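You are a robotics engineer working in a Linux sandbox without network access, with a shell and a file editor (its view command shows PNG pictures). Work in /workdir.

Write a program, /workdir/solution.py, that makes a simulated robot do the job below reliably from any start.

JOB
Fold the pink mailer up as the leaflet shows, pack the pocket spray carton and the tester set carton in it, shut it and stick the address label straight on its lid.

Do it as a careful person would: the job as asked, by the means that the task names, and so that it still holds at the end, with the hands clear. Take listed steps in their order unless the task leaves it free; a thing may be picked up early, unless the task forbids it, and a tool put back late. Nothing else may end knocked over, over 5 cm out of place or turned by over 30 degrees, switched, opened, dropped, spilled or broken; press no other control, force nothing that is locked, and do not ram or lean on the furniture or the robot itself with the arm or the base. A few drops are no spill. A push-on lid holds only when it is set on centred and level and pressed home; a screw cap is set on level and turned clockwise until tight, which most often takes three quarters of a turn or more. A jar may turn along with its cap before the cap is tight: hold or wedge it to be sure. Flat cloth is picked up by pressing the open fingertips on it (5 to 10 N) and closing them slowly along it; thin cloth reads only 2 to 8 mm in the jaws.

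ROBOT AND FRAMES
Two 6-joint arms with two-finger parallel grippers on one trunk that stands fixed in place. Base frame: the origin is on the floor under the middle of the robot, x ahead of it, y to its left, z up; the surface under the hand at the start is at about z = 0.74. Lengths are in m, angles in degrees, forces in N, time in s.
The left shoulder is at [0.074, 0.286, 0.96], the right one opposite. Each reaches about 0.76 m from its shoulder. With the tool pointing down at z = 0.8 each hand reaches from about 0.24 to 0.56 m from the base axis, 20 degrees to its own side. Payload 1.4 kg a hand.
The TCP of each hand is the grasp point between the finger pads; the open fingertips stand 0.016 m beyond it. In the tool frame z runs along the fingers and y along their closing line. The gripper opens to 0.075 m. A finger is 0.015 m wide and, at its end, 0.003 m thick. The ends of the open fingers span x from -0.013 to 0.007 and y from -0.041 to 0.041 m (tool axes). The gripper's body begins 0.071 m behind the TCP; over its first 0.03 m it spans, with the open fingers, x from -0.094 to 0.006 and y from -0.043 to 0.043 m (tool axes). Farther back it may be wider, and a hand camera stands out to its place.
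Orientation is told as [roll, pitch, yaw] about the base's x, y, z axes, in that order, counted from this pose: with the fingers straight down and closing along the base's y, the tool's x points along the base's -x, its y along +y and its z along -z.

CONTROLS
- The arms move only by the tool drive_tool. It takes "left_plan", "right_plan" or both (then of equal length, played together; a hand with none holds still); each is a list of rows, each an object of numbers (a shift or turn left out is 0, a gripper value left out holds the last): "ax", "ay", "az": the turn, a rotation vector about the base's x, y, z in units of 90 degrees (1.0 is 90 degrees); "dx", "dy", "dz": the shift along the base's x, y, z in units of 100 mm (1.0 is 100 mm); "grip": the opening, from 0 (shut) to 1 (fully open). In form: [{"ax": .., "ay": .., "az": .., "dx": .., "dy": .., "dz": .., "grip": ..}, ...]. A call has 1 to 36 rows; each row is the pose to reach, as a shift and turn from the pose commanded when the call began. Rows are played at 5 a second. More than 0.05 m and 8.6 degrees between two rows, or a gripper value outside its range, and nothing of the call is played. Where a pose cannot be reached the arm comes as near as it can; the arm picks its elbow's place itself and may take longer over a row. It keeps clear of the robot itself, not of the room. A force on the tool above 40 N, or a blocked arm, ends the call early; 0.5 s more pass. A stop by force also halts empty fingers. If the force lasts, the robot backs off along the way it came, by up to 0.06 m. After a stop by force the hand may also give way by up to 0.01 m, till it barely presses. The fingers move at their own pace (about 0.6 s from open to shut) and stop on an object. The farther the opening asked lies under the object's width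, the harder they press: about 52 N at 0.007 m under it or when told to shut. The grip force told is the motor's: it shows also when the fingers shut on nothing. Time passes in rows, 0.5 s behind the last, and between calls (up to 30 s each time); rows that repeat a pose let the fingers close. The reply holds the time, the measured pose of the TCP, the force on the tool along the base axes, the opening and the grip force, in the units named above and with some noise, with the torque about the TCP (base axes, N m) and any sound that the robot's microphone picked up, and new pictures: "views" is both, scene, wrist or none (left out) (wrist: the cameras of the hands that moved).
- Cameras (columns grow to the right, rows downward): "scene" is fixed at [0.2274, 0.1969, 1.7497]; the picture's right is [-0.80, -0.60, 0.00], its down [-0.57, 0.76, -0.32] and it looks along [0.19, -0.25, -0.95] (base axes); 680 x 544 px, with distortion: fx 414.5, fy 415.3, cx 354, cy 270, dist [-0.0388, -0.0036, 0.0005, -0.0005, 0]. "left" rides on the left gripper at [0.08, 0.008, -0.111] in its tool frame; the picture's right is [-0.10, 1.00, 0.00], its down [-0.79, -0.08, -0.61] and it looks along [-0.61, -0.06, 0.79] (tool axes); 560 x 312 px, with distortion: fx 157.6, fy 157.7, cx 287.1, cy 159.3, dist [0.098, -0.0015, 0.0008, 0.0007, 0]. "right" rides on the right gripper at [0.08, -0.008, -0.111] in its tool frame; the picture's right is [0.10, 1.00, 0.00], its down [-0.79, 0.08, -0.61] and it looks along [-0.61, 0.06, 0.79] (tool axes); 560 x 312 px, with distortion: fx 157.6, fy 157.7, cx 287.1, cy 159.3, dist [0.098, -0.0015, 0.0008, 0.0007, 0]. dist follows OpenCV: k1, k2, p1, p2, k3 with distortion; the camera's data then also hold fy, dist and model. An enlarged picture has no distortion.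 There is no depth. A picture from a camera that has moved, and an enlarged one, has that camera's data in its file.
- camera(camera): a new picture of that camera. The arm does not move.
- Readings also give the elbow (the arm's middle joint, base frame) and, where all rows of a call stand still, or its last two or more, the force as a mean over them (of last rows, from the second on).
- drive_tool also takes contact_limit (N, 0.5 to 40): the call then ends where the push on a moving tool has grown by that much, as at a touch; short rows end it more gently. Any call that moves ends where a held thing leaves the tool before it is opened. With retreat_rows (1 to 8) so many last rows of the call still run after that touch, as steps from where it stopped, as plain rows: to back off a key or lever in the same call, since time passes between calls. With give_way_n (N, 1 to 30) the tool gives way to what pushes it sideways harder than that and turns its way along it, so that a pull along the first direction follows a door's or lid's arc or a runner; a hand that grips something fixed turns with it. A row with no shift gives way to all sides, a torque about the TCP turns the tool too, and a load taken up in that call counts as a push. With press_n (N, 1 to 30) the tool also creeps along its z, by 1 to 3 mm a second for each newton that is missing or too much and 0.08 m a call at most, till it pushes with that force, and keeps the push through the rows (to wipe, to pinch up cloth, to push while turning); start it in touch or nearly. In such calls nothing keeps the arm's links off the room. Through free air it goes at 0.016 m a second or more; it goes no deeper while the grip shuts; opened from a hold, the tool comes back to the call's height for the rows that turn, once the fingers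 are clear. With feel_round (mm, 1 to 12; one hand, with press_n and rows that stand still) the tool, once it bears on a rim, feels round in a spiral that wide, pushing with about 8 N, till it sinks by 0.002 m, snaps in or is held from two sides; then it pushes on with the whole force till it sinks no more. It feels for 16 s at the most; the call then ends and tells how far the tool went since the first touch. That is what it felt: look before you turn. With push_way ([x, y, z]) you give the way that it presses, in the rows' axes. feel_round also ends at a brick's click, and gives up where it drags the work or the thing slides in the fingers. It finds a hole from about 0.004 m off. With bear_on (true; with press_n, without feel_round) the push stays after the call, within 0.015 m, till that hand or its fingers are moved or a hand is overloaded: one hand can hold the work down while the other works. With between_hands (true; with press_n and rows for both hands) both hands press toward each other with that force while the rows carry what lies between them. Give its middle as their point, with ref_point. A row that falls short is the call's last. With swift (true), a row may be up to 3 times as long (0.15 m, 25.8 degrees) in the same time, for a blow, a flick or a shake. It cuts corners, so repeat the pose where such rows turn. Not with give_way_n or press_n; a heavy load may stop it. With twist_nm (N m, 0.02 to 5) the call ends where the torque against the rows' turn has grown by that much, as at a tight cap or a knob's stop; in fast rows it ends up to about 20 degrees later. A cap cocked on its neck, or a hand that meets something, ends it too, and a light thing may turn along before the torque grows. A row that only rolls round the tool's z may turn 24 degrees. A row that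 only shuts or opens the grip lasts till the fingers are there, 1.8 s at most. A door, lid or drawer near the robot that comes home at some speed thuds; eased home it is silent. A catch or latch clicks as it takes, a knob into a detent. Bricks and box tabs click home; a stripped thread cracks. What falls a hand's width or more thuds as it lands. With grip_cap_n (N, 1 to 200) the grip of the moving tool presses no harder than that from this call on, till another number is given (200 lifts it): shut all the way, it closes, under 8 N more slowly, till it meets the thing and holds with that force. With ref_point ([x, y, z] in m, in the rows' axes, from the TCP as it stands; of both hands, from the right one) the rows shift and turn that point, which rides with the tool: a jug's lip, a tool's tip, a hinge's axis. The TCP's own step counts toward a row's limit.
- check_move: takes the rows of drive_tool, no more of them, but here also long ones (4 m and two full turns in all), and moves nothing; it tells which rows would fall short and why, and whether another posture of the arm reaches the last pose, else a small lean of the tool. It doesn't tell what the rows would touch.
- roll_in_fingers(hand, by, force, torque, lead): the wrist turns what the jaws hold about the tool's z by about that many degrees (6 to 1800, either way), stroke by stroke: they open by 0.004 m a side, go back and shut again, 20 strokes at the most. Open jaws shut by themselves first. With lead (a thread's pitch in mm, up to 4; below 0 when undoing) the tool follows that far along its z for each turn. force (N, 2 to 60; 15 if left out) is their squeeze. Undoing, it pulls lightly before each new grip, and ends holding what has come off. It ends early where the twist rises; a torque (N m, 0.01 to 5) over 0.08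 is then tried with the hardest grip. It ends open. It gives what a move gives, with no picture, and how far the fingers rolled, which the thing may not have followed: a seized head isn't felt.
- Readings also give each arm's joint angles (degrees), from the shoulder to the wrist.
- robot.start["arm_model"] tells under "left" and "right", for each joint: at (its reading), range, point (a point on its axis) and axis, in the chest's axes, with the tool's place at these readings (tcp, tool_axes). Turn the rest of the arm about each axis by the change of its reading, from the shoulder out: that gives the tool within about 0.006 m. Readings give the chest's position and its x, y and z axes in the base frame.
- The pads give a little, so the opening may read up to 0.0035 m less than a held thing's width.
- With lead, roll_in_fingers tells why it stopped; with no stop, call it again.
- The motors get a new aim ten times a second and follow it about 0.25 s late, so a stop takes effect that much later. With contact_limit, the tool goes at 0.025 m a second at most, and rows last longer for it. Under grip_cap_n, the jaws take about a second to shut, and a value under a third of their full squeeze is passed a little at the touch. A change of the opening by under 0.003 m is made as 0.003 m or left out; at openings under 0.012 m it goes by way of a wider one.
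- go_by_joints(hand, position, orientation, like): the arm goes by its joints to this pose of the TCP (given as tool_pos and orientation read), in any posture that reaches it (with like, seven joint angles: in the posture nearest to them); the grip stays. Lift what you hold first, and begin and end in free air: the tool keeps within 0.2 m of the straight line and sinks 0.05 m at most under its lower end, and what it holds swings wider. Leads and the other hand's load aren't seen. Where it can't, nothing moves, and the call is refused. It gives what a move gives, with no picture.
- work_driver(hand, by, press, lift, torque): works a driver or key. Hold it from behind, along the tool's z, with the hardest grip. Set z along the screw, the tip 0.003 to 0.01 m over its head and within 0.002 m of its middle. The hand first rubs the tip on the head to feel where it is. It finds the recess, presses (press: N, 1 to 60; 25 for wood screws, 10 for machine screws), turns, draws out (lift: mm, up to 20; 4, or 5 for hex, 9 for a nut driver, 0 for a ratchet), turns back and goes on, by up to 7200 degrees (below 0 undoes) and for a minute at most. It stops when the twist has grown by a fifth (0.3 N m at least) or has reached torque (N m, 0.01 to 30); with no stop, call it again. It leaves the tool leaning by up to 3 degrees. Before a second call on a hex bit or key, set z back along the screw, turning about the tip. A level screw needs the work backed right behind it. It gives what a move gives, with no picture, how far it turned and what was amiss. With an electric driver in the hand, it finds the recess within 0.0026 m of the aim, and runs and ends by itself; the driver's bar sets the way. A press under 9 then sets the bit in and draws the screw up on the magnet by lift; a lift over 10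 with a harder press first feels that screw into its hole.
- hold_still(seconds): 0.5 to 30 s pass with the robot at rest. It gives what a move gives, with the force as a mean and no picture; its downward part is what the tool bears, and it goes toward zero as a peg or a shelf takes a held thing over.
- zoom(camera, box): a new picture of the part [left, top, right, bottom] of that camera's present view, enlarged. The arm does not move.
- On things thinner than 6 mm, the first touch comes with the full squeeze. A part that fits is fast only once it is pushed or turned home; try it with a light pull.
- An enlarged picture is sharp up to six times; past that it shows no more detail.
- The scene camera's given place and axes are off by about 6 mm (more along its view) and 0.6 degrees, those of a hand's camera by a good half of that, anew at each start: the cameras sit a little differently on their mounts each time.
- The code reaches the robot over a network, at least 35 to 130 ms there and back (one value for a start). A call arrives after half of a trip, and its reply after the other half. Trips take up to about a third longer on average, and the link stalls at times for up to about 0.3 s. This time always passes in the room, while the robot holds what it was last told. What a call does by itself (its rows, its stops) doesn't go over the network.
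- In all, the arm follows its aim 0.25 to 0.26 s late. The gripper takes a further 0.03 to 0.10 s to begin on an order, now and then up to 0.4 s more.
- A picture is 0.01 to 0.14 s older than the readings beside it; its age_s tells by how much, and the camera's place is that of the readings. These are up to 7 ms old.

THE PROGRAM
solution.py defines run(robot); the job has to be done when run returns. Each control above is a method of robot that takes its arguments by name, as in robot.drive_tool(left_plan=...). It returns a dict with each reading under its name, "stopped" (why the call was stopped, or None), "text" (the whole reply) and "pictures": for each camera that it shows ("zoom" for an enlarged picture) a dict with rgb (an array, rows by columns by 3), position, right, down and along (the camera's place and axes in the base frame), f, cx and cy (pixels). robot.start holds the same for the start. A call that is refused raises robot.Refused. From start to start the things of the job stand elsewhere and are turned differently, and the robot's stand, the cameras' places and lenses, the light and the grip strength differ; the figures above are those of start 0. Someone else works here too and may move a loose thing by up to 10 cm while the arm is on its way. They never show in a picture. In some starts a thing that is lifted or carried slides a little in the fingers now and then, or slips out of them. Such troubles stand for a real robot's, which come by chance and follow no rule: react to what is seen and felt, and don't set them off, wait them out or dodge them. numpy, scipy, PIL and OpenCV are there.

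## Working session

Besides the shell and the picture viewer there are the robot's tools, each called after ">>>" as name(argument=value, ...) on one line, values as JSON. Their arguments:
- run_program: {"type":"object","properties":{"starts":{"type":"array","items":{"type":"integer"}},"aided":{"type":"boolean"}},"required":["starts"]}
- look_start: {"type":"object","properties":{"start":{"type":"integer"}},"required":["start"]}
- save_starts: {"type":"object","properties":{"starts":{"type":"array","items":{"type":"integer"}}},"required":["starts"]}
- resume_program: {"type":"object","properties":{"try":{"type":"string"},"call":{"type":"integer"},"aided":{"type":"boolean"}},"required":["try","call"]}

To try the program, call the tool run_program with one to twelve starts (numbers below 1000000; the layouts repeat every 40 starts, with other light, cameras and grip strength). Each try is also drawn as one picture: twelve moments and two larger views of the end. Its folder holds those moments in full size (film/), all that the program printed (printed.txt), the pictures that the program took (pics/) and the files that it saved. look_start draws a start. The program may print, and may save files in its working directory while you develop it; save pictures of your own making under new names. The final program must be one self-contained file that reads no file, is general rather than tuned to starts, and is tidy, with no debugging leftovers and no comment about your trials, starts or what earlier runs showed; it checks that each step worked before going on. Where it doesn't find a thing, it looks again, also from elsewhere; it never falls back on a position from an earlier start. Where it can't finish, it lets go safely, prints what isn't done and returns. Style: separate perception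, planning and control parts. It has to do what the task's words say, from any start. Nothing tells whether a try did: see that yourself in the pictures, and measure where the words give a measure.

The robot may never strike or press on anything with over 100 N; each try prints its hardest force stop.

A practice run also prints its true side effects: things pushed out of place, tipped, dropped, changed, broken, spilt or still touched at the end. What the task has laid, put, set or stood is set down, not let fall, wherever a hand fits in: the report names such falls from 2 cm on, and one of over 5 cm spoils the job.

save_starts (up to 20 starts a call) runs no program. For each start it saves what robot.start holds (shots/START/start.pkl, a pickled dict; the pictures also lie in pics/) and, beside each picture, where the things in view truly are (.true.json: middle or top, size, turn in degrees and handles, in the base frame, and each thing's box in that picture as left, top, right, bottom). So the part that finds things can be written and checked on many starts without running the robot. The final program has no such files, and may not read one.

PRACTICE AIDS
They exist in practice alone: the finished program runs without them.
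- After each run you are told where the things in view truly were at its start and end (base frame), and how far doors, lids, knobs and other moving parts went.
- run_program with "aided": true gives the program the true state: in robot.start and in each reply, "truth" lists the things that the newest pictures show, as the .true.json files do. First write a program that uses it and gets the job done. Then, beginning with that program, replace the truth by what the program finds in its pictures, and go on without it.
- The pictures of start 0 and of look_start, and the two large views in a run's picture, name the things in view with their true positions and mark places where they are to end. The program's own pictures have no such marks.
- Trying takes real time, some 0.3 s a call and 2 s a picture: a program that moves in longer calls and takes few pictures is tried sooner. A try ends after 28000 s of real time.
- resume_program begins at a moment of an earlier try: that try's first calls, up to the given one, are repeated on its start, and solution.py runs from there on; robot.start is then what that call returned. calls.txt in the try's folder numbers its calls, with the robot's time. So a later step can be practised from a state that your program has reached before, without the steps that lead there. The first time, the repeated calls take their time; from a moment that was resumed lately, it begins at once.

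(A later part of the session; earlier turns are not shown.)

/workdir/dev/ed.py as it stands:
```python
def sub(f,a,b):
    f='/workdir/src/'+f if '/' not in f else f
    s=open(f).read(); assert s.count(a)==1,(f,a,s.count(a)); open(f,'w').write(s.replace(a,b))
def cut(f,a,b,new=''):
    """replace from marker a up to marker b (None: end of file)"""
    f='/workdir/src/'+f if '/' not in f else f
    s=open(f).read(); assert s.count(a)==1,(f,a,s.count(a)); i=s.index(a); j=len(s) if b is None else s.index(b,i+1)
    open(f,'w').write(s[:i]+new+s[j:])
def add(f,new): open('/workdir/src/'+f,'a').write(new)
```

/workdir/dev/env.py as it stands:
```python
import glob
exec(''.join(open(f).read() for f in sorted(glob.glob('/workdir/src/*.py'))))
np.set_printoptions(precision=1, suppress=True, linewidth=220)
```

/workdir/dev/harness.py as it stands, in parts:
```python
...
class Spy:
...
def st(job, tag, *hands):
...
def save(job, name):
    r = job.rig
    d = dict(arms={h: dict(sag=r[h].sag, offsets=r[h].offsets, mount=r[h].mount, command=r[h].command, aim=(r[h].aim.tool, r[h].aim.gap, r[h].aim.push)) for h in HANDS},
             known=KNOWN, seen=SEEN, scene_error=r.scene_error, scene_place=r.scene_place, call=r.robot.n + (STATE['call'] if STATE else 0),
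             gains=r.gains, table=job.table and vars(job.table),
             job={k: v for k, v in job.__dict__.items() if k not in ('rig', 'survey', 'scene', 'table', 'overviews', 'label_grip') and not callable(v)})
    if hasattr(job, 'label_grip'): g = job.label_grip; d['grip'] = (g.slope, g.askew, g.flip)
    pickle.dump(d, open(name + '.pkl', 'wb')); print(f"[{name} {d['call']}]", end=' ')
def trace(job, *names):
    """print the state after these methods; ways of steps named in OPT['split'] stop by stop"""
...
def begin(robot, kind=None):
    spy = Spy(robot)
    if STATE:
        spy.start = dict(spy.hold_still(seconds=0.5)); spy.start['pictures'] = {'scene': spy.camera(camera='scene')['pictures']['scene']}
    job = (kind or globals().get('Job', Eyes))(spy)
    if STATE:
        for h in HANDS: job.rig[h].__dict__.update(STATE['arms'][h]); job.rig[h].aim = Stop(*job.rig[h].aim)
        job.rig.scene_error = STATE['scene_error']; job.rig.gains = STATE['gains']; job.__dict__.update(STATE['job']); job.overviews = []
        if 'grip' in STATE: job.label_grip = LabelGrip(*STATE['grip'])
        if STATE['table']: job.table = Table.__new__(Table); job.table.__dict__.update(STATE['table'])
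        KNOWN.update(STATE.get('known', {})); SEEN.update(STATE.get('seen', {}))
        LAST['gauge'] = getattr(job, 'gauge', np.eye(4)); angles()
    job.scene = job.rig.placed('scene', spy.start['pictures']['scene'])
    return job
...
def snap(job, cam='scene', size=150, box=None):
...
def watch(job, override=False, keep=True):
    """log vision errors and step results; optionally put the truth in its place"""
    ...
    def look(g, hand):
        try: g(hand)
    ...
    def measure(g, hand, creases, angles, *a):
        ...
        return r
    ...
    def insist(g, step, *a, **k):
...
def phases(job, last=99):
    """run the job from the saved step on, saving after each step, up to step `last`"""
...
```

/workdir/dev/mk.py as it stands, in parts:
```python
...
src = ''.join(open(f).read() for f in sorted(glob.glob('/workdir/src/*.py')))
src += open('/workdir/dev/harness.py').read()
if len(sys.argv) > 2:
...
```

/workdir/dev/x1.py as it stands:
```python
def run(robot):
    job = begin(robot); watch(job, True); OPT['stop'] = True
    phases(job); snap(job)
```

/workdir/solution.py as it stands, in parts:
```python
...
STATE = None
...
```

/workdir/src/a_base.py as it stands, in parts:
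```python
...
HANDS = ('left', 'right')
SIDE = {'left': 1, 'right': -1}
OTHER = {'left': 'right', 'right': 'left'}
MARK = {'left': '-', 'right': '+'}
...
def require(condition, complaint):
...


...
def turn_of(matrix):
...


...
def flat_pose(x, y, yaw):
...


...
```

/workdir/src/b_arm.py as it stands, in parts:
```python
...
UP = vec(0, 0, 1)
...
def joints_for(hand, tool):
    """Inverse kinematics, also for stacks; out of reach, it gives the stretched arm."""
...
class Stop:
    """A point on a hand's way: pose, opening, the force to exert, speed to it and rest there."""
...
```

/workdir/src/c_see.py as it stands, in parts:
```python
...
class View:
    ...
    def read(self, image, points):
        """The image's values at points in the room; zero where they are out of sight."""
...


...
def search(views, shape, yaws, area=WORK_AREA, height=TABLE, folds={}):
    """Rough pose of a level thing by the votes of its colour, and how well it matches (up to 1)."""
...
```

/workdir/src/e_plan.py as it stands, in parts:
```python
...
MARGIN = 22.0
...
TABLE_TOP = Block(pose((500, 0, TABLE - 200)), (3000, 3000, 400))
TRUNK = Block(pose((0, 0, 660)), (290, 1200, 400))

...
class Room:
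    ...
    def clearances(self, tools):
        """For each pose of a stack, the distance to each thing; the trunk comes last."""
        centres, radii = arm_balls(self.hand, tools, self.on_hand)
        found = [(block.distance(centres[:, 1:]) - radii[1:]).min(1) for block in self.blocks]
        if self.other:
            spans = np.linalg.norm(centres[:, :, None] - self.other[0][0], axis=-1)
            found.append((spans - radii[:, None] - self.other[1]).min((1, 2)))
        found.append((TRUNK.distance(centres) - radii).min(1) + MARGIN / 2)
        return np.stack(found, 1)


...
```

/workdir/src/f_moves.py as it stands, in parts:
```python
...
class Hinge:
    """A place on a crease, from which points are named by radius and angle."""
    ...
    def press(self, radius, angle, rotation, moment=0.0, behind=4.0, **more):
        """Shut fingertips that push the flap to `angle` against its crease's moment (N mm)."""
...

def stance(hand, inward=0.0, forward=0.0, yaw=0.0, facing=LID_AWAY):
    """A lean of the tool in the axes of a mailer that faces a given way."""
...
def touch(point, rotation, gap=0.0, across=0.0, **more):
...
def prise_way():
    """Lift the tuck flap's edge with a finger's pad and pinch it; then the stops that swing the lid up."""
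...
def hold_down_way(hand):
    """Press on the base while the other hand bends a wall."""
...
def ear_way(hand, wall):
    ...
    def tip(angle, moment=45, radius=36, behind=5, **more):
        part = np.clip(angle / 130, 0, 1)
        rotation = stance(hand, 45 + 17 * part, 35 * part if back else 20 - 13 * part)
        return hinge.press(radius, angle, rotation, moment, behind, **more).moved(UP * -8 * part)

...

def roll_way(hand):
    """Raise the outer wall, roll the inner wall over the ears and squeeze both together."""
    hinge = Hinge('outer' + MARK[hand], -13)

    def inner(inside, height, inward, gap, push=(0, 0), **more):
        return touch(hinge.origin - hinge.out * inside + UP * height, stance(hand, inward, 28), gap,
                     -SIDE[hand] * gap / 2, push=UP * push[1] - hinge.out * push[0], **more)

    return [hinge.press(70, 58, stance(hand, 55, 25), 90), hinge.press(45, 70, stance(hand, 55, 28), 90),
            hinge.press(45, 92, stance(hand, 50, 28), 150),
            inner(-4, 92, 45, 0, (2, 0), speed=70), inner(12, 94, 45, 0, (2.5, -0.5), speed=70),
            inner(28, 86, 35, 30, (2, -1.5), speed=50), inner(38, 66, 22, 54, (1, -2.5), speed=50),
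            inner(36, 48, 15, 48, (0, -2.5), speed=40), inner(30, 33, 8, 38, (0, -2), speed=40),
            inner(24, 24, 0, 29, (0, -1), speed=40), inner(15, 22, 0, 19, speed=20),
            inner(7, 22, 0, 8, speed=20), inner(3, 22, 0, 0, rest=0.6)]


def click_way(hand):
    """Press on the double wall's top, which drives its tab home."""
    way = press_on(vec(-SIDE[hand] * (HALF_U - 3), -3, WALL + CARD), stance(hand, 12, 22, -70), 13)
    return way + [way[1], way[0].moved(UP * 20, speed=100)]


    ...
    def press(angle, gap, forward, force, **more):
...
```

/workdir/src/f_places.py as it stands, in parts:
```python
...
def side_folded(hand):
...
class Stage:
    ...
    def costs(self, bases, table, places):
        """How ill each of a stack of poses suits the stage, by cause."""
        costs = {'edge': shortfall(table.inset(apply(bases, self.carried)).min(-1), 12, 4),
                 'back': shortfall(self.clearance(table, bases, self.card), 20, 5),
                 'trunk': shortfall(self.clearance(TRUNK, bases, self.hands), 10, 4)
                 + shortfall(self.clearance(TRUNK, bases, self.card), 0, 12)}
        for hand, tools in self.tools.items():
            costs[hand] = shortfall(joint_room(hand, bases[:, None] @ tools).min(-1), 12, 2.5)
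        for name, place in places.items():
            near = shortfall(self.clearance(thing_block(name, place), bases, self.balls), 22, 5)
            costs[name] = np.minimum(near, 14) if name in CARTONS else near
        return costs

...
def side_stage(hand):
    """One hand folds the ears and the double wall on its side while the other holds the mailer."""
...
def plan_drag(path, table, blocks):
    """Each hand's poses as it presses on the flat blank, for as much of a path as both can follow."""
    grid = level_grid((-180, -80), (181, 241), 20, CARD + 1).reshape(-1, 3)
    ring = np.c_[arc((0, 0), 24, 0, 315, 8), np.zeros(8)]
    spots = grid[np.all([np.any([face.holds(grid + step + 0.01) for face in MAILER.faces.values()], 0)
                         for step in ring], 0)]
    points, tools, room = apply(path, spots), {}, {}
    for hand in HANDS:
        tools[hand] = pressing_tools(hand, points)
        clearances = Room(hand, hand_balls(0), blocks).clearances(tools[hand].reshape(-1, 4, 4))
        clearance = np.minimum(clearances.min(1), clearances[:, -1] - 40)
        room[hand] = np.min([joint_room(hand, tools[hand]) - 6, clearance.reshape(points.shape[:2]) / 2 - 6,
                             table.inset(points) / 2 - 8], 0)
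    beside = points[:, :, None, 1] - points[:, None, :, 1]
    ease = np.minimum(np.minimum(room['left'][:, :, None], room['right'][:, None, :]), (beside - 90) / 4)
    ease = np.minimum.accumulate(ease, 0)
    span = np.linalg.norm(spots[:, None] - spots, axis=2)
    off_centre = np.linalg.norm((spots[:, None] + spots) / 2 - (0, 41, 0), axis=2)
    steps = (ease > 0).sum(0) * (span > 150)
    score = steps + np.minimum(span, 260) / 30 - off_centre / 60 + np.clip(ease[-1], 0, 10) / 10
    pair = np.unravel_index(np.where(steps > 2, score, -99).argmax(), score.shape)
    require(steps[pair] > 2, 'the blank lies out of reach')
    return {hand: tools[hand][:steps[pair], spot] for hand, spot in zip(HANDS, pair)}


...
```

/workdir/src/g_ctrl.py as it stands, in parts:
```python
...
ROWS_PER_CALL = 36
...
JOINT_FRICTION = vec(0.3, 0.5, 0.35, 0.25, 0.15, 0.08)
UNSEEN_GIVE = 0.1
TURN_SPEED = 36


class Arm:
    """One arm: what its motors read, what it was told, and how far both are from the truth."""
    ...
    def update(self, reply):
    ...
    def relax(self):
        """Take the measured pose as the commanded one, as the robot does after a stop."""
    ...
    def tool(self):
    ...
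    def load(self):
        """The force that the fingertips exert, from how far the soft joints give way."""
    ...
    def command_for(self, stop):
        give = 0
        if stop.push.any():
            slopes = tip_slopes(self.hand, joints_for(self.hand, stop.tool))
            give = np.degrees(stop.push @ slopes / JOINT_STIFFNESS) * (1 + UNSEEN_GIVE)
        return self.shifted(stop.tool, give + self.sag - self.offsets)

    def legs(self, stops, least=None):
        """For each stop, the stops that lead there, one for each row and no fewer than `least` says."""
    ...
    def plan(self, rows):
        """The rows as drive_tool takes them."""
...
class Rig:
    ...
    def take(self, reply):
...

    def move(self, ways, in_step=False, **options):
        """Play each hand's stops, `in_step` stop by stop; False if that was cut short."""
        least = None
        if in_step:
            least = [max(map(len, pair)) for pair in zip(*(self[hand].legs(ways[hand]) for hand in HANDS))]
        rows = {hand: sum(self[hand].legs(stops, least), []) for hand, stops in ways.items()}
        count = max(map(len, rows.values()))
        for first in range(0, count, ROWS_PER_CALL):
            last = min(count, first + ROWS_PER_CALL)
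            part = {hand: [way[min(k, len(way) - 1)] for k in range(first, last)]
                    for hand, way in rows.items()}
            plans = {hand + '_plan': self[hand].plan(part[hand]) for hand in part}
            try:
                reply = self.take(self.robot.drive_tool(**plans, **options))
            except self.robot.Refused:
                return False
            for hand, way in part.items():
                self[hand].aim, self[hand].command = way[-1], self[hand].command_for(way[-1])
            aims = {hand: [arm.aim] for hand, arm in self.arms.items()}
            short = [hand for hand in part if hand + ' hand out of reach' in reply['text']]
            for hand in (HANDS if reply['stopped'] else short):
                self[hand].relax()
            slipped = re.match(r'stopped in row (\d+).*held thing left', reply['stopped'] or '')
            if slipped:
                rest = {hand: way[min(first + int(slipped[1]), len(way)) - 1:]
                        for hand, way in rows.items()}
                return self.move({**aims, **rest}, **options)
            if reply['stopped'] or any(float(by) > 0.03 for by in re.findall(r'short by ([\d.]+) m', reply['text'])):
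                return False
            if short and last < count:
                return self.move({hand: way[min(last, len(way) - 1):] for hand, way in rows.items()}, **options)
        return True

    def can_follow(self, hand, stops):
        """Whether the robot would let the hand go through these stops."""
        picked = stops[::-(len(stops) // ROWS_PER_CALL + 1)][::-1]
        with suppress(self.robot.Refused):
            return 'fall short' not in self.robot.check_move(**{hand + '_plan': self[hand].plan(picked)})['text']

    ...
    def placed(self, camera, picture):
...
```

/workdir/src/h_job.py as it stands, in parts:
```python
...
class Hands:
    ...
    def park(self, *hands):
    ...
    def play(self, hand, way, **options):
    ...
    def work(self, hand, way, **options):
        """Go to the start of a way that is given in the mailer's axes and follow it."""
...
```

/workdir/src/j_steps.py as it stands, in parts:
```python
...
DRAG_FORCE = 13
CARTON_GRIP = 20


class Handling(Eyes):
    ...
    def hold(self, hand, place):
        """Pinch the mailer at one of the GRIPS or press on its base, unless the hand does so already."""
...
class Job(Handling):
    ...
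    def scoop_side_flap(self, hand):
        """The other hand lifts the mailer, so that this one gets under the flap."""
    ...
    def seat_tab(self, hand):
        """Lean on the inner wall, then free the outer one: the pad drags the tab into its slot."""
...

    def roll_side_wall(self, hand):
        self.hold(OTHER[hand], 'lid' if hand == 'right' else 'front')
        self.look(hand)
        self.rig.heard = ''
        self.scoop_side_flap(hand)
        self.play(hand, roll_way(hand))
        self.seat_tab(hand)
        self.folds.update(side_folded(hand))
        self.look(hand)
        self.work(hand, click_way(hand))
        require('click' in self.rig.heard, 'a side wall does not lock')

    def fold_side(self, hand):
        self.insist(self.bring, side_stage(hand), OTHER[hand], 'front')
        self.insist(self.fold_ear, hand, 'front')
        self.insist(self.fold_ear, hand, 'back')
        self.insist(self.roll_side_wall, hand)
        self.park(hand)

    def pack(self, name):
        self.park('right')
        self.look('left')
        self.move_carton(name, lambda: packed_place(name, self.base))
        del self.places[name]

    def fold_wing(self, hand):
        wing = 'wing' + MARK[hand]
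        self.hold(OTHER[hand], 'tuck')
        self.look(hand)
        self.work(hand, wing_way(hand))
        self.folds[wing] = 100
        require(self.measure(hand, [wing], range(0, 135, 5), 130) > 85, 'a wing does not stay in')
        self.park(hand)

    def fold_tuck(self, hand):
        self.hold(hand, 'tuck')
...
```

```bash
cd /workdir; cat > /tmp/e.py <<'E'
exec(open('/workdir/dev/ed.py').read())
sub('e_plan.py', "(290, 1200, 400)", "(320, 1200, 390)")
sub('e_plan.py', ".min(1) + MARGIN / 2)", ".min(1))")
sub('f_places.py', "clearances[:, -1] - 40", "clearances[:, -1] - 25")
sub('f_places.py', "self.hands), 10, 4)", "self.hands), 28, 3)")
sub('f_places.py', "self.card), 0, 12)}", "self.card), -15, 12)}")
sub('f_moves.py', "else 20 - 13 * part", "else 12 - 5 * part")
cut('g_ctrl.py', "    def move(self, ways", "    def can_follow", '''    def move(self, ways, in_step=False, **options):
        """Play each hand's stops, `in_step` stop by stop; False if that was cut short."""
        least = None
        if in_step:
            least = [max(map(len, pair)) for pair in zip(*(self[hand].legs(ways[hand]) for hand in HANDS))]
        rows = {hand: sum(self[hand].legs(stops, least), []) for hand, stops in ways.items()}
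        count = max(map(len, rows.values()))
        rows = {hand: way + way[-1:] * (count - len(way)) for hand, way in rows.items()}
        for first in range(0, count, ROWS_PER_CALL):
            plans = {hand + '_plan': self[hand].plan(way[first:first + ROWS_PER_CALL])
                     for hand, way in rows.items()}
            try:
                reply = self.take(self.robot.drive_tool(**plans, **options))
            except self.robot.Refused:
                return False
            text, stopped = reply['text'], reply['stopped']
            cut = re.search(r'(?:stopped in|the arm can:) row (\\d+)', stopped or text)
            played = min(count, first + (int(cut[1]) if cut else ROWS_PER_CALL))
            for hand, way in rows.items():
                self[hand].aim, self[hand].command = way[played - 1], self[hand].command_for(way[played - 1])
            if cut or stopped:
                rest = {hand: rows.get(hand, [])[played:] or [arm.aim] for hand, arm in self.arms.items()}
                for hand, arm in self.arms.items():
                    if stopped or hand + ' hand out of reach' in text:
                        arm.relax()
                if stopped:
                    return 'held thing left' in stopped and self.move(rest, **options)
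                if max(map(float, re.findall(r'short by ([\\d.]+) m', text)), default=0) > SHORTFALL:
                    return False
                return played == count or self.move({hand: rest[hand] for hand in rows}, **options)
        return True

''')
sub('g_ctrl.py', "TURN_SPEED = 36\n", "TURN_SPEED = 36\nSHORTFALL = 0.035\n")
E
python3 /tmp/e.py; cat dev/dry.py; grep -h "the arm can" runs/*/printed.txt | head -2 | cut -c1-200; python3 dev/mk.py dev/x1.py 073_start7/s5
```

```text
exec(open('/workdir/dev/state.py').read())
import time, sys
from multiprocessing import Pool
class Dry(Job):
    def __init__(s,base,t,pl): s.base,s.table,s.places,s.folds=base,t,dict(pl),{}; s.o=''; s.dr=[]
    def stand_clear(s): pass
    def insist(s,f,*a): return f(*a)
    def put_aside(s,name,swept):
        p=plan_parking(s.carton_room(name),name,s.table,s.places,swept); s.places[name]=p
        s.o+=f' {name[:2]}>{P(p)}c{(thing_block(name,p).distance(swept[:,:3])-swept[:,3]).min():.0f}'
    def to(s,stage,mover,col):
        path=s.route(stage,mover)
        if path is not None:
            c=mover.costs(path,s.table,s.places); s.o+=' ~'+','.join(f'{k[:2]}{v[2:].max():.0f}' for k,v in c.items() if v[2:].max()>8)
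            if not mover.tools:
                p=path; n=0
                while len(p)>2: k=len(plan_drag(p,s.table,s.obstacles())['left']); p=p[k-1:]; n+=1
                s.o+=f'x{n}'
            s.base=path[-1]
        s.o+=P(s.base)+','.join(f'{k[:2]}{v[0]:.0f}' for k,v in stage.costs(s.base[None],s.table,s.places).items() if v[0]>4)
        s.dr.append((apply(s.base,stage.card[stage.card[:,2]<20,:3]),col))
def one(s):
    d=Dry(*offline(s)); t0=time.time()
    try:
        d.to(wall_stage(),Stage(LID_LEFT, {}, {}, np.array([(0, 41, 0)]) + BASE_CORNERS / 2),(255,0,0)); d.folds=dict(WALLS_UP)
        d.to(side_stage('right'),Stage(-90,d.folds,{'left':pinch_way('left','front',90)[-1:]}),(0,0,255)); d.folds.update(side_folded('right'))
        d.to(side_stage('left'),Stage(-90,d.folds,{'right':pinch_way('right','front',90)[-1:]}),(0,160,0)); d.folds=dict(TRAY)
        d.o+=' E'+','.join(f'{plan_carry(d.carton_room(n),n,d.places[n],packed_place(n,d.base))[0]:.0f}' for n in CARTONS)
        h,g=plan_finish(d.table,d.places['label']); st=lid_stage(h,g); b=st.best_place(d.table,{'label':d.places['label']})
        d.o+=f' {h[0]}L{g.slope},{g.askew},{g.flip}{P(b)}'+','.join(f'{k[:2]}{v[0]:.0f}' for k,v in st.costs(b[None],d.table,{'label':d.places['label']}).items() if v[0]>3)
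    except Failure as e: d.o+=' FAIL '+str(e)
    return f'{s:2d}{d.o} {time.time()-t0:.0f}s',chart(d.table,d.places,d.dr)
with Pool(2) as p: R=p.map(one,[int(a) for a in sys.argv[1:]] or [s for s in range(20) if s!=13],1)
print('\n'.join(r[0] for r in R)); montage([r[1] for r in R if r[1] is not None],1320)
TEXT ["right hand out of reach, approached as far as the arm can: row 4 (row 4: the arm would meet the robot's body; short by 0.019 m and 7.0 degrees)"]
TEXT ["right hand out of reach, approached as far as the arm can: row 2 (row 2: the arm would meet the robot's body; short by 0.006 m and 2.0 degrees)"]
resume at call 167
```

>>> resume_program(try="073_start7", call=167, aided=true)

```text
start 7: the program ran to its end; ended at 444 s after 61 calls; force stops 0; side effects: order box lid is still touched; order box flap is still touched; order box right side is still touched; order box right inner is still touched; picture: runs/074_start7/film.png
truly, at the start (base frame, m): pink mailer middle [0.374, 0.027, 0.741], turned -110.0 degrees; pocket spray carton middle [0.369, 0.295, 0.749], turned -34.0 degrees; pink mailer inside top [0.378, 0.025, 0.742], turned -110.0 degrees; tester set carton middle [0.517, 0.297, 0.748], turned -145.0 degrees; address label middle [0.433, -0.366, 0.815], turned -95.0 degrees; pink mailer left front ear middle [0.335, 0.153, 0.741], turned to -0.0 degrees (shut 90.0, open 0.0); pink mailer left wall top middle [0.424, 0.167, 0.741], turned to -0.0 degrees (shut 90.0, open 0.0); pink mailer left inner wall middle [0.434, 0.196, 0.741], turned to -0.0 degrees (shut 90.0, open 0.0); pink mailer left outer wall middle [0.413, 0.136, 0.741], turned to -0.0 degrees (shut 90.0, open 0.0); pink mailer right front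 ear middle [0.264, -0.047, 0.741], turned to -0.0 degrees (shut 90.0, open 0.0); pink mailer right wall top middle [0.324, -0.114, 0.741], turned to -0.0 degrees (shut 90.0, open 0.0); pink mailer right outer wall middle [0.335, -0.083, 0.741], turned to -0.0 degrees (shut 90.0, open 0.0); pink mailer right inner wall middle [0.314, -0.143, 0.741], turned to -0.0 degrees (shut 90.0, open 0.0); pink mailer front wall middle [0.298, 0.053, 0.741], turned to 0.0 degrees (shut 90.0, open 0.0); pink mailer left back ear middle [0.484, 0.101, 0.741], turned to 0.0 degrees (shut 90.0, open 0.0); pink mailer right back ear middle [0.413, -0.1, 0.741], turned to 0.0 degrees (shut 90.0, open 0.0)
truly, at the end (base frame, m): pink mailer middle [0.404, 0.021, 0.742], turned -90.0 degrees; pocket spray carton middle [0.369, 0.295, 0.749], turned -34.0 degrees; pink mailer inside top [0.408, 0.021, 0.743], turned -90.0 degrees; tester set carton middle [0.517, 0.297, 0.748], turned -145.0 degrees; address label middle [0.433, -0.366, 0.815], turned -95.0 degrees; pink mailer right front ear middle [0.371, -0.063, 0.772], turned to 89.5 degrees (shut 90.0, open 0.0); pink mailer right inner wall middle [0.403, -0.06, 0.774], turned to 110.0 degrees (shut 90.0, open 0.0); pink mailer right outer wall middle [0.403, -0.066, 0.772], turned to 89.9 degrees (shut 90.0, open 0.0); pink mailer right wall top middle [0.403, -0.063, 0.802], turned to 70.2 degrees (shut 90.0, open 0.0); pink mailer right back ear middle [0.433, -0.063, 0.771], turned to 89.5 degrees (shut 90.0, open 0.0); pink mailer left lid wing middle [0.458, 0.12, 0.851], turned to -0.0 degrees (shut 90.0, open 0.0); pink mailer tuck flap middle [0.457, 0.021, 0.927], turned to 0.1 degrees (shut 90.0, open 0.0); pink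 mailer lid middle [0.457, 0.021, 0.851], turned to 1.7 degrees (shut 90.0, open 0.0); pink mailer front wall middle [0.349, 0.021, 0.77], turned to 83.6 degrees (shut 90.0, open 0.0); pink mailer right lid wing middle [0.456, -0.078, 0.852], turned to 0.3 degrees (shut 90.0, open 0.0); pink mailer back wall middle [0.456, 0.021, 0.772], turned to 87.7 degrees (shut 90.0, open 0.0)
truly, parts that move: pink mailer left front ear turns from 90 (shut) to 0 (open) degrees: -0 at the start, -7.5 to 0.6 on the way, -0.9 at the end; pink mailer left wall top turns from 90 (shut) to 0 (open) degrees: -0 at the start, -0 to -0 on the way, -0 at the end; pink mailer left inner wall turns from 90 (shut) to 0 (open) degrees: -0 at the start, -0 to -0 on the way, 0 at the end; pink mailer left outer wall turns from 90 (shut) to 0 (open) degrees: -0 at the start, -0 to 0.3 on the way, 0.1 at the end; pink mailer right front ear turns from 90 (shut) to 0 (open) degrees: -0 at the start, -7.5 to 151.6 on the way, 89.5 at the end; pink mailer right wall top turns from 90 (shut) to 0 (open) degrees: -0 at the start, -0 to 70.8 on the way, 70.2 at the end; pink mailer right outer wall turns from 90 (shut) to 0 (open) degrees: -0 at the start, -0 to 89.9 on the way, 89.9 at the end; pink mailer right inner wall turns from 90 (shut) to 0 (open) degrees: -0 at the start, -0 to 110.1 on the way, 110 at the end
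bring l front(405,15,-90) l<-0,3,-0 T18/0> B=71 F=90
[s6 181] fold_ear r front r<-1,-2,-0> m<-1,-1,-0 fe+90/90> fe+=90
[s7 193] fold_ear r back l<-3,-1,-0> r<-1,-1,-0> m<-1,-2,-0 be+90/93 T-14/0> B=88 be+=93 F=83 L=2
[s8 214] !!STOP stopped in row 5 (right hand): the arm was blocked; the commanded pose is now the measured one
FAIL roll_side_wall r: a hand was stopped on its way r<-1,-2,0 T-13/0> be+=90 i+=110 o+=90 t+=70
GAVE UP
```

```bash
cd /workdir; tail -14 runs/074_start7/calls.txt | tr '\n' ';'; grep -n -B2 -A16 "def seat_tab\|def lock_side\|def seat" src_old2/*.py src_old/*.py | grep -v "^--" | cut -d- -f3- | cut -c1-150 | head -50
```

```text
215 418.6 s check_move;216 419.5 s drive_tool;217 419.6 s camera;218 420.3 s camera;219 420.6 s check_move;220 422.6 s drive_tool;221 424.9 s drive_tool;222 426.1 s drive_tool;223 428.8 s drive_tool;224 430.1 s drive_tool;225 441.9 s drive_tool;226 444.0 s drive_tool;227 444.0 s zoom;228 444.2 s zoom;        self.seat_tab(hand)

src_old2/h_job.py:99:    def seat_tab(self, hand):
        """Lean on the inner wall, then free the outer one: the pad drags the tab into its slot."""
        holder, arm = OTHER[hand], self.rig[hand]
        outward = self.base[:3, 0] * -SIDE[hand]
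        held, leaning = self.rig[holder].aim, Stop(arm.tool, push=outward * 8.5 - UP * 12)
        self.rig.move({hand: [leaning], holder: [Stop(push=outward * -4 - UP * 12)]})
        self.go(hand, leaning.moved(outward * 4 - UP * 2, gap=15, rest=0.8))
        self.rig.move({hand: [Stop(arm.tool)], holder: [held]})
        self.go(hand, Stop(gap=24, rest=0.4))
        self.back_off(hand, arm.tool[:3, 2] * -75)

    def pack(self, name, floor):
        hand, carton = 'left', self.things.pop(name)
        goal = self.base @ pose((0, -3, floor + carton.size[2] / 2), turn((7, 0, 0)))
        room = self.room(hand, FULL_GAP); room.blocks = room.blocks[1:]
        ease, grip, low = plan_packing(room, carton, goal)
        note(ease, joints_for(hand, grip), joints_for(hand, low))
        st(self, 'shut', hand)

src_old/f_job.py:343:    def seat_tab(self, hand, pull=8, force=13):
        """Lean on the inner wall, then free the outer one: the pad drags the tab into its slot."""
        holder = OTHER[hand]
        tool, held = self.rig[hand].tool, self.rig[holder].aim
        outward = self.base[:3, 0] * -SIDE[hand]
        self.rig.move({hand: [Stop(tool, push=outward * pull - UP * force)],
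                       holder: [Stop(push=outward * -pull / 2 - UP * 12)]})
        st(self, 'loaded', hand, holder)
        self.go(hand, *[Stop(pose(outward * 4 - UP * 2) @ tool, 15, outward * pull - UP * force)] * 5)
        st(self, 'freed', hand)
        self.rig.move({hand: [self.rig[hand].tool], holder: [held]})
        self.go(hand, *[Stop(gap=24)] * 3)
        self.back_off(hand, 70)
        st(self, 'off', hand)

    def press_wall_top(self, hand, station=-3):
        point = vec(-SIDE[hand] * (HALF_U - 3), station, WALL + CARD)
```

View /workdir/runs/074_start7/snaps.png

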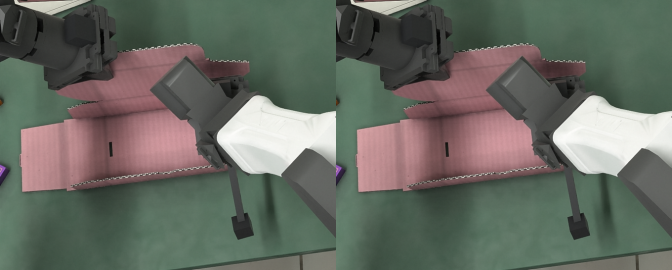

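```bash
cd /workdir; cat > /tmp/a.py <<'E'
exec(open('/workdir/dev/env.py').read())
import pickle
S=pickle.load(open('/workdir/runs/074_start7/s8.pkl','rb')); base=S['job']['base']
def off(h,s):
    a=Arm(h); c=a.command_for(s); d=(c-s.tool)[:3,3]
    return d, np.linalg.norm(d).round(), np.linalg.norm(turn_of(c[:3,:3]@s.tool[:3,:3].T)).round(), joints_for(h,c)-joints_for(h,s.tool)
t=roll_way('right')[-1].placed(base).tool
for o,d in ((8.5,12),(6.8,9.6),(7,12),(8.5,8)): print(o,d,*off('right',Stop(t,push=base[:3,0]*o-UP*d)))
b=flat_pose(420,-60,0)
for h in HANDS: print(*off(h,hold_down_way(h)[-1].placed(b)))
print(*off('right',click_way('right')[2].placed(base))); print(*off('left',prise_way()[0][3].placed(b)))
E
python3 /tmp/a.py; grep -h "blocked" runs/*/printed.txt | cut -c1-70 | sort | uniq -c | head; grep -l blocked runs/*/printed.txt
```

```text
8.5 12 [-62.5 -90.5 -36.5] 116.0 24.0 [-2.2  4.4  4.1 13.4 -5.8 -2.4]
6.8 9.6 [-49.4 -72.7 -32.5] 94.0 19.0 [-1.7  3.5  3.3 10.7 -4.6 -1.9]
7 12 [-58.6 -79.6 -37. ] 106.0 21.0 [-1.8  4.3  3.8 11.9 -4.4 -2. ]
8.5 8 [-48.1 -81.6 -29.3] 99.0 20.0 [-2.2  3.2  3.4 11.8 -6.4 -2.4]
[-42.4  32.5 -51.6] 74.0 12.0 [0.  5.2 2.8 2.8 5.7 0.6]
[-27.  -41.7 -65. ] 82.0 15.0 [  0.    5.4   2.5  -0.5 -13.8  -3.3]
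[-46.6 -28.2 -40.6] 68.0 13.0 [0.  3.9 2.8 5.6 2.9 1. ]
[  2.4 -36.7   0. ] 37.0 8.0 [ 2.   0.6 -0.1 -3.4  7.2  1.9]
      1 !!STOP stopped in row 11 (right hand): the arm was blocked; the comman
      1 !!STOP stopped in row 17 (left hand): the arm was blocked (hand on som
      1 [s8 214] !!STOP stopped in row 5 (right hand): the arm was blocked; th
runs/026_start7/printed.txt
runs/037_start11/printed.txt
runs/074_start7/printed.txt
```

```bash
cd /workdir; cat > /tmp/e.py <<'E'
exec(open('/workdir/dev/ed.py').read())
sub('j_steps.py', "Stop(arm.tool, push=outward * 8.5 - UP * 12)", "Stop(arm.tool, push=outward * 7.5 + arm.tool[:3, 2] * 6 - UP * 5)")
sub('g_ctrl.py', """ * (1 + UNSEEN_GIVE)
""", """ * (1 + UNSEEN_GIVE)
            give /= max(1, np.linalg.norm(give) / MOST_GIVE)
""")
sub('g_ctrl.py', "UNSEEN_GIVE = 0.1\n", "UNSEEN_GIVE = 0.1\nMOST_GIVE = 15\n")
E
python3 /tmp/e.py; sed -i 's/^for o,d in.*/for o,z,d in ((7.5,6,5),(7.5,8,3),(6.5,6,5)): print(*off("right",Stop(t,push=base[:3,0]*o+t[:3,2]*z-UP*d)))/; /^b=flat/,$d' /tmp/a.py; python3 /tmp/a.py; cat > dev/x1.py <<'E'
def run(robot):
    job = begin(robot); watch(job, True); OPT['stop'] = True
    trace(job, 'seat_tab')
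    phases(job); snap(job)
E
python3 dev/mk.py dev/x1.py 074_start7/s8
```

```text
[-32.6 -73.4 -29.7] 86.0 17.0 [-2.4  3.5  2.9  8.3 -7.1 -2.1]
[-24.8 -71.  -27.4] 80.0 16.0 [-2.6  3.3  2.6  7.1 -7.7 -2.1]
[-29.9 -66.  -29.3] 78.0 16.0 [-2.2  3.4  2.7  7.3 -6.1 -1.8]
resume at call 214
```

>>> resume_program(try="074_start7", call=214, aided=true)

```text
start 7: the program ran to its end; ended at 581 s after 89 calls; force stops 0; side effects: order box front is still touched; picture: runs/075_start7/film.png
truly, at the start (base frame, m): pink mailer middle [0.374, 0.027, 0.741], turned -110.0 degrees; pocket spray carton middle [0.369, 0.295, 0.749], turned -34.0 degrees; pink mailer inside top [0.378, 0.025, 0.742], turned -110.0 degrees; tester set carton middle [0.517, 0.297, 0.748], turned -145.0 degrees; address label middle [0.433, -0.366, 0.815], turned -95.0 degrees; pink mailer left front ear middle [0.335, 0.153, 0.741], turned to -0.0 degrees (shut 90.0, open 0.0); pink mailer left wall top middle [0.424, 0.167, 0.741], turned to -0.0 degrees (shut 90.0, open 0.0); pink mailer left inner wall middle [0.434, 0.196, 0.741], turned to -0.0 degrees (shut 90.0, open 0.0); pink mailer left outer wall middle [0.413, 0.136, 0.741], turned to -0.0 degrees (shut 90.0, open 0.0); pink mailer right front ear middle [0.264, -0.047, 0.741], turned to -0.0 degrees (shut 90.0, open 0.0); pink mailer right wall top middle [0.324, -0.114, 0.741], turned to -0.0 degrees (shut 90.0, open 0.0); pink mailer right outer wall middle [0.335, -0.083, 0.741], turned to -0.0 degrees (shut 90.0, open 0.0); pink mailer right inner wall middle [0.314, -0.143, 0.741], turned to -0.0 degrees (shut 90.0, open 0.0); pink mailer front wall middle [0.298, 0.053, 0.741], turned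 to 0.0 degrees (shut 90.0, open 0.0); pink mailer left back ear middle [0.484, 0.101, 0.741], turned to 0.0 degrees (shut 90.0, open 0.0); pink mailer right back ear middle [0.413, -0.1, 0.741], turned to 0.0 degrees (shut 90.0, open 0.0)
truly, at the end (base frame, m): pink mailer middle [0.4, 0.014, 0.741], turned -90.0 degrees; pocket spray carton middle [0.369, 0.295, 0.749], turned -34.0 degrees; pink mailer inside top [0.404, 0.014, 0.743], turned -90.0 degrees; tester set carton middle [0.517, 0.297, 0.748], turned -145.0 degrees; address label middle [0.433, -0.366, 0.815], turned -95.0 degrees; pink mailer left inner wall middle [0.399, 0.115, 0.805], turned to 52.1 degrees (shut 90.0, open 0.0); pink mailer front wall middle [0.349, 0.014, 0.77], turned to 90.3 degrees (shut 90.0, open 0.0); pink mailer right wall top middle [0.4, -0.07, 0.8], turned to 83.6 degrees (shut 90.0, open 0.0); pink mailer right inner wall middle [0.4, -0.067, 0.772], turned to 95.6 degrees (shut 90.0, open 0.0); pink mailer left lid wing middle [0.451, 0.113, 0.85], turned to -0.0 degrees (shut 90.0, open 0.0); pink mailer right outer wall middle [0.4, -0.073, 0.771], turned to 89.6 degrees (shut 90.0, open 0.0); pink mailer left wall top middle [0.399, 0.14, 0.788], turned to 49.1 degrees (shut 90.0, open 0.0); pink mailer left front ear middle [0.37, 0.098, 0.769], turned to 89.2 degrees (shut 90.0, open 0.0); pink mailer left back ear middle [0.428, 0.099, 0.769], turned to 87.8 degrees (shut 90.0, open 0.0); pink mailer left outer wall middle [0.399, 0.121, 0.763], turned to 47.7 degrees (shut 90.0, open 0.0); pink mailer lid middle [0.452, 0.014, 0.85], turned to 0.6 degrees (shut 90.0, open 0.0)
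truly, parts that move: pink mailer left front ear turns from 90 (shut) to 0 (open) degrees: -0 at the start, -0.9 to 156.9 on the way, 89.2 at the end; pink mailer left wall top turns from 90 (shut) to 0 (open) degrees: -0 at the start, -0 to 80.5 on the way, 49.1 at the end; pink mailer left inner wall turns from 90 (shut) to 0 (open) degrees: -0 at the start, -0 to 91.8 on the way, 52.1 at the end; pink mailer left outer wall turns from 90 (shut) to 0 (open) degrees: -0 at the start, -0 to 90.2 on the way, 47.7 at the end; pink mailer right front ear turns from 90 (shut) to 0 (open) degrees: -0 at the start, -0.9 to 151.6 on the way, 89.4 at the end; pink mailer right wall top turns from 90 (shut) to 0 (open) degrees: -0 at the start, -0 to 84.1 on the way, 83.6 at the end; pink mailer right outer wall turns from 90 (shut) to 0 (open) degrees: -0 at the start, -0 to 89.9 on the way, 89.6 at the end; pink mailer right inner wall turns from 90 (shut) to 0 (open) degrees: -0 at the start, -0 to 108.2 on the way, 95.6 at the end
seat_tab: r[84 -42 91] lag[1 -2 1] F[1 -1 0] g24 box[-2 1 0]y1 be+=89 i+=99 o+=90 t+=80
!! ['heard: click']
roll_side_wall r r<-1,-2,-0 T-15/0> r<2,1,-0 t+90/80 i+90/99 w+8/0 T-13/0> F=88 i+=95 t+=84
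[s9 241] bring r front(396,20,-89) r<1,-1,-0 T-10/0> 
[s10 252] fold_ear l front l<-1,-3,-1> m<-1,-2,-1 fe-85/93 T-9/0> fe-=93
[s11 264] fold_ear l back l<-1,-2,-1> m<-1,-2,-1 be-90/91> be-=91
[s12 276] seat_tab: l[-78 -42 89] lag[-2 -3 0] F[-1 -2 1] g24 box[4 -3 1]y-1t1 F=91 fe-=89 i-=52 o-=50 t-=49
FAIL roll_side_wall l: a side wall does not lock l<-1,-2,-1> l<-4,-2,0 o-90/50 t-90/49 i-90/52> be-=88 o-=48
GAVE UP
```

```bash
cd /workdir; cat > dev/x1.py <<'E'
def run(robot):
    job = begin(robot); watch(job, True); OPT['stop'] = True
    hand = 'left'; job.look(hand); job.scoop_side_flap(hand); way = roll_way(hand)
    job.play(hand, way[:7]); save(job, 'rolled')
    for k in range(7, 13):
        job.play(hand, way[k:k + 1]); st(job, str(k), hand)
        if k in (9, 11, 12): snap(job, hand, box=(190, 60, 390, 200))
    trace(job, 'move'); job.seat_tab(hand)
E
python3 dev/mk.py dev/x1.py 075_start7/s12
```

```text
resume at call 276
```

>>> resume_program(try="075_start7", call=276, aided=true)

```text
start 7: the program ran to its end; ended at 573 s after 44 calls; force stops 0; side effects: order box front is still touched; picture: runs/076_start7/film.png
truly, at the start (base frame, m): pink mailer middle [0.374, 0.027, 0.741], turned -110.0 degrees; pocket spray carton middle [0.369, 0.295, 0.749], turned -34.0 degrees; pink mailer inside top [0.378, 0.025, 0.742], turned -110.0 degrees; tester set carton middle [0.517, 0.297, 0.748], turned -145.0 degrees; address label middle [0.433, -0.366, 0.815], turned -95.0 degrees; pink mailer left front ear middle [0.335, 0.153, 0.741], turned to -0.0 degrees (shut 90.0, open 0.0); pink mailer left wall top middle [0.424, 0.167, 0.741], turned to -0.0 degrees (shut 90.0, open 0.0); pink mailer left inner wall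 middle [0.434, 0.196, 0.741], turned to -0.0 degrees (shut 90.0, open 0.0); pink mailer left outer wall middle [0.413, 0.136, 0.741], turned to -0.0 degrees (shut 90.0, open 0.0); pink mailer right front ear middle [0.264, -0.047, 0.741], turned to -0.0 degrees (shut 90.0, open 0.0); pink mailer right wall top middle [0.324, -0.114, 0.741], turned to -0.0 degrees (shut 90.0, open 0.0); pink mailer right outer wall middle [0.335, -0.083, 0.741], turned to -0.0 degrees (shut 90.0, open 0.0); pink mailer right inner wall middle [0.314, -0.143, 0.741], turned to -0.0 degrees (shut 90.0, open 0.0); pink mailer front wall middle [0.298, 0.053, 0.741], turned to 0.0 degrees (shut 90.0, open 0.0); pink mailer left back ear middle [0.484, 0.101, 0.741], turned to 0.0 degrees (shut 90.0, open 0.0); pink mailer right back ear middle [0.413, -0.1, 0.741], turned to 0.0 degrees (shut 90.0, open 0.0)
truly, at the end (base frame, m): pink mailer middle [0.4, 0.014, 0.741], turned -90.0 degrees; pocket spray carton middle [0.369, 0.295, 0.749], turned -34.0 degrees; pink mailer inside top [0.404, 0.014, 0.743], turned -90.0 degrees; tester set carton middle [0.517, 0.297, 0.748], turned -145.0 degrees; address label middle [0.433, -0.366, 0.815], turned -95.0 degrees; pink mailer front wall middle [0.349, 0.014, 0.77], turned to 90.3 degrees (shut 90.0, open 0.0); pink mailer right wall top middle [0.4, -0.07, 0.8], turned to 83.8 degrees (shut 90.0, open 0.0); pink mailer right inner wall middle [0.4, -0.067, 0.772], turned to 95.5 degrees (shut 90.0, open 0.0); pink mailer left wall top middle [0.399, 0.099, 0.8], turned to 82.4 degrees (shut 90.0, open 0.0); pink mailer right outer wall middle [0.4, -0.073, 0.771], turned to 89.6 degrees (shut 90.0, open 0.0); pink mailer left front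 ear middle [0.37, 0.098, 0.769], turned to 89.5 degrees (shut 90.0, open 0.0); pink mailer left inner wall middle [0.399, 0.095, 0.772], turned to 96.8 degrees (shut 90.0, open 0.0); pink mailer left outer wall middle [0.399, 0.101, 0.771], turned to 89.6 degrees (shut 90.0, open 0.0); pink mailer left lid wing middle [0.451, 0.113, 0.85], turned to -0.0 degrees (shut 90.0, open 0.0); pink mailer back wall middle [0.451, 0.015, 0.771], turned to 89.3 degrees (shut 90.0, open 0.0); pink mailer right lid wing middle [0.452, -0.084, 0.85], turned to 0.2 degrees (shut 90.0, open 0.0)
truly, parts that move: pink mailer left front ear turns from 90 (shut) to 0 (open) degrees: -0 at the start, -0.8 to 156.9 on the way, 89.5 at the end; pink mailer left wall top turns from 90 (shut) to 0 (open) degrees: -0 at the start, -0 to 91.2 on the way, 82.4 at the end; pink mailer left inner wall turns from 90 (shut) to 0 (open) degrees: -0 at the start, -0 to 109.8 on the way, 96.8 at the end; pink mailer left outer wall turns from 90 (shut) to 0 (open) degrees: -0 at the start, -0 to 90.4 on the way, 89.6 at the end; pink mailer right front ear turns from 90 (shut) to 0 (open) degrees: -0 at the start, -0 to 89.7 on the way, 89.4 at the end; pink mailer right wall top turns from 90 (shut) to 0 (open) degrees: -0 at the start, -0 to 84.1 on the way, 83.8 at the end; pink mailer right outer wall turns from 90 (shut) to 0 (open) degrees: -0 at the start, -0 to 89.9 on the way, 89.6 at the end; pink mailer right inner wall turns from 90 (shut) to 0 (open) degrees: -0 at the start, -0 to 108.2 on the way, 95.5 at the end
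[rolled 289] 7: l[-72 -15 47] lag[-2 2 -5] F[2 2 -7] g48 box[5 -3 0]y-1 i-=32 o-=82 t-=81
8: l[-70 -13 33] lag[-6 0 -2] F[0 0 -2] g38 box[5 -3 0]y-1 fe-=89 i-=62 o-=86 t-=74
9: l[-72 -13 28] lag[-6 0 -3] F[0 1 -3] g30 box[4 -3 0]y-1 o-=88 t-=88
10: l[-76 -12 27] lag[-5 -1 -4] F[-1 0 -2] g17 box[4 -3 0]y-1 i-=73 o-=90 t-=91
11: l[-78 -12 28] lag[-6 -1 -5] F[0 0 -2] g11 box[5 -3 0]y-1 i-=101 t-=73
12: l[-80 -12 28] lag[-4 -1 -5] F[0 1 -2] g7 box[4 -2 0]y-1 i-=110 t-=70
move: box[4 -2 0]y-1 
move: box[4 -2 0]y-1 i-=97 t-=83
!! ['heard: click']
move: box[4 -2 0]y-1 
move: box[4 -2 0]y-1 
move: box[4 -2 0]y-1
```

View /workdir/runs/076_start7/snaps.png

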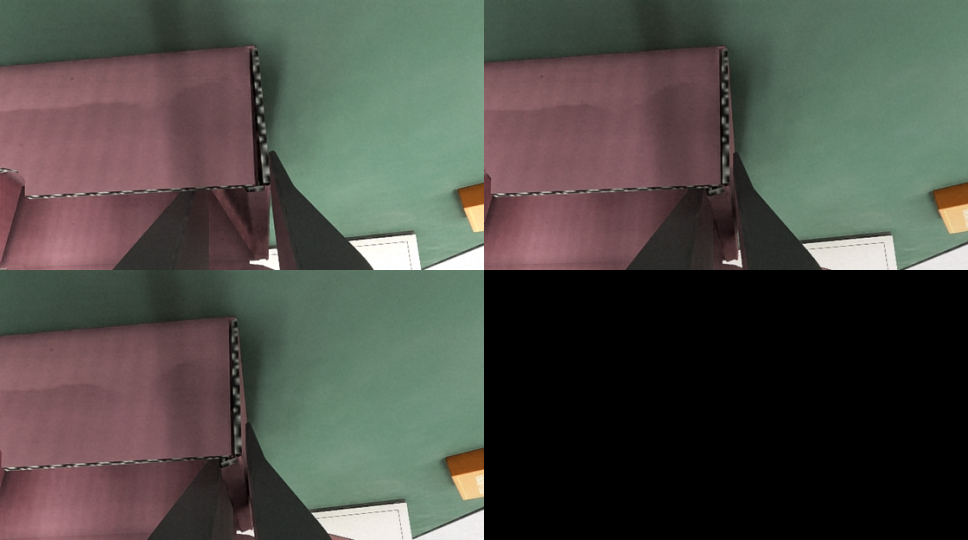

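```bash
cd /workdir; cat > /tmp/e.py <<'E'
exec(open('/workdir/dev/ed.py').read())
cut('f_moves.py', "def roll_way", "def click_way", '''def roll_way(hand, curled=False):
    """Raise the outer wall and roll the inner wall over the ears; the last stop squeezes both together."""
    hinge = Hinge('outer' + MARK[hand], -13)

    def inner(inside, height, inward, gap, push=(0, 0), speed=40, **more):
        return touch(hinge.origin - hinge.out * inside + UP * height, stance(hand, inward, 28), gap,
                     -SIDE[hand] * gap / 2, push=UP * push[1] - hinge.out * push[0], speed=speed, **more)

    if curled:
        lead = [hinge.press(radius, angle, stance(hand, inward, 28), moment, gap=gap, across=SIDE[hand] * gap / 2)
                for radius, angle, inward, moment, gap in ((95, 28, 60, 0, 75), (42, 28, 60, 0, 75),
                                                           (42, 60, 56, 60, 75), (42, 90, 45, 120, 66))]
    else:
        lead = [hinge.press(70, 58, stance(hand, 55, 25), 90), hinge.press(45, 70, stance(hand, 55, 28), 90),
                hinge.press(45, 92, stance(hand, 50, 28), 150), inner(-4, 92, 45, 0, (2, 0), 70),
                inner(12, 94, 45, 0, (2.5, -0.5), 70), inner(28, 86, 35, 30, (2, -1.5), 50)]
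    return lead + [inner(38, 66, 22, 54, (1, -2.5), rest=0.4), inner(36, 48, 15, 48, (0, -2.5), rest=0.4),
                   inner(30, 33, 8, 38, (0, -2), rest=0.4), inner(24, 24, 0, 29, (0, -1), rest=0.4),
                   inner(14, 22, 0, 18, speed=20, rest=0.4), inner(3, 22, 0, 0, speed=60, rest=1)]


''')
cut('j_steps.py', "    def roll_side_wall", "    def pack(", '''    def roll_side_wall(self, hand):
        flap = [name + MARK[hand] for name in ('outer', 'top', 'inner')]
        self.hold(OTHER[hand], 'lid' if hand == 'right' else 'front')
        self.look(hand)
        self.rig.heard = ''
        curled = self.folds.get(flap[0], 0) > 20
        *roll, squeeze = roll_way(hand, curled)
        if curled:
            self.work(hand, roll)
        else:
            self.scoop_side_flap(hand)
            self.play(hand, roll)
        self.play(hand, [squeeze])
        if self.rig[hand].gap > DOUBLE_WALL:
            self.play(hand, [*roll[-2:], squeeze])
        self.seat_tab(hand)
        self.folds.update(side_folded(hand))
        require(self.measure(hand, flap, (0, 25, 50, 90)) > 80, 'a side wall does not stay up')

    def lock_side_wall(self, hand):
        if 'click' not in self.rig.heard:
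            self.hold(OTHER[hand], 'front')
            self.look(hand)
            self.work(hand, click_way(hand))
        require('click' in self.rig.heard, 'a side wall does not lock')

    def fold_side(self, hand):
        self.insist(self.bring, side_stage(hand), OTHER[hand], 'front')
        self.insist(self.fold_ear, hand, 'front')
        self.insist(self.fold_ear, hand, 'back')
        self.insist(self.roll_side_wall, hand)
        self.insist(self.lock_side_wall, hand)
        self.park(hand)

''')
sub('j_steps.py', "            self.hold(OTHER[hand], 'front')\n            self.look(hand)\n            self.work(hand, click", "            self.hold(OTHER[hand], 'lid' if hand == 'right' else 'front')\n            self.look(hand)\n            self.work(hand, click")
sub('j_steps.py', "CARTON_GRIP = 20\n", "CARTON_GRIP = 20\nDOUBLE_WALL = 9\n")
s=open('/workdir/dev/harness.py').read()
s=s.replace("gains=r.gains, table","heard='click' * ('click' in r.heard), gains=r.gains, table").replace("job.rig.gains = STATE['gains'];","job.rig.gains = STATE['gains']; job.rig.heard = STATE.get('heard', '');")
open('/workdir/dev/harness.py','w').write(s)
E
python3 /tmp/e.py; cat > dev/x1.py <<'E'
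def run(robot):
    job = begin(robot); watch(job, True); OPT['stop'] = True; job.done += 1
    trace(job, 'seat_tab'); g = job.seat_tab; job.seat_tab = lambda h: (st(job, 'squeezed', h), g(h))
    phases(job); snap(job)
E
python3 dev/mk.py dev/x1.py 075_start7/s12
```

```text
resume at call 276
```

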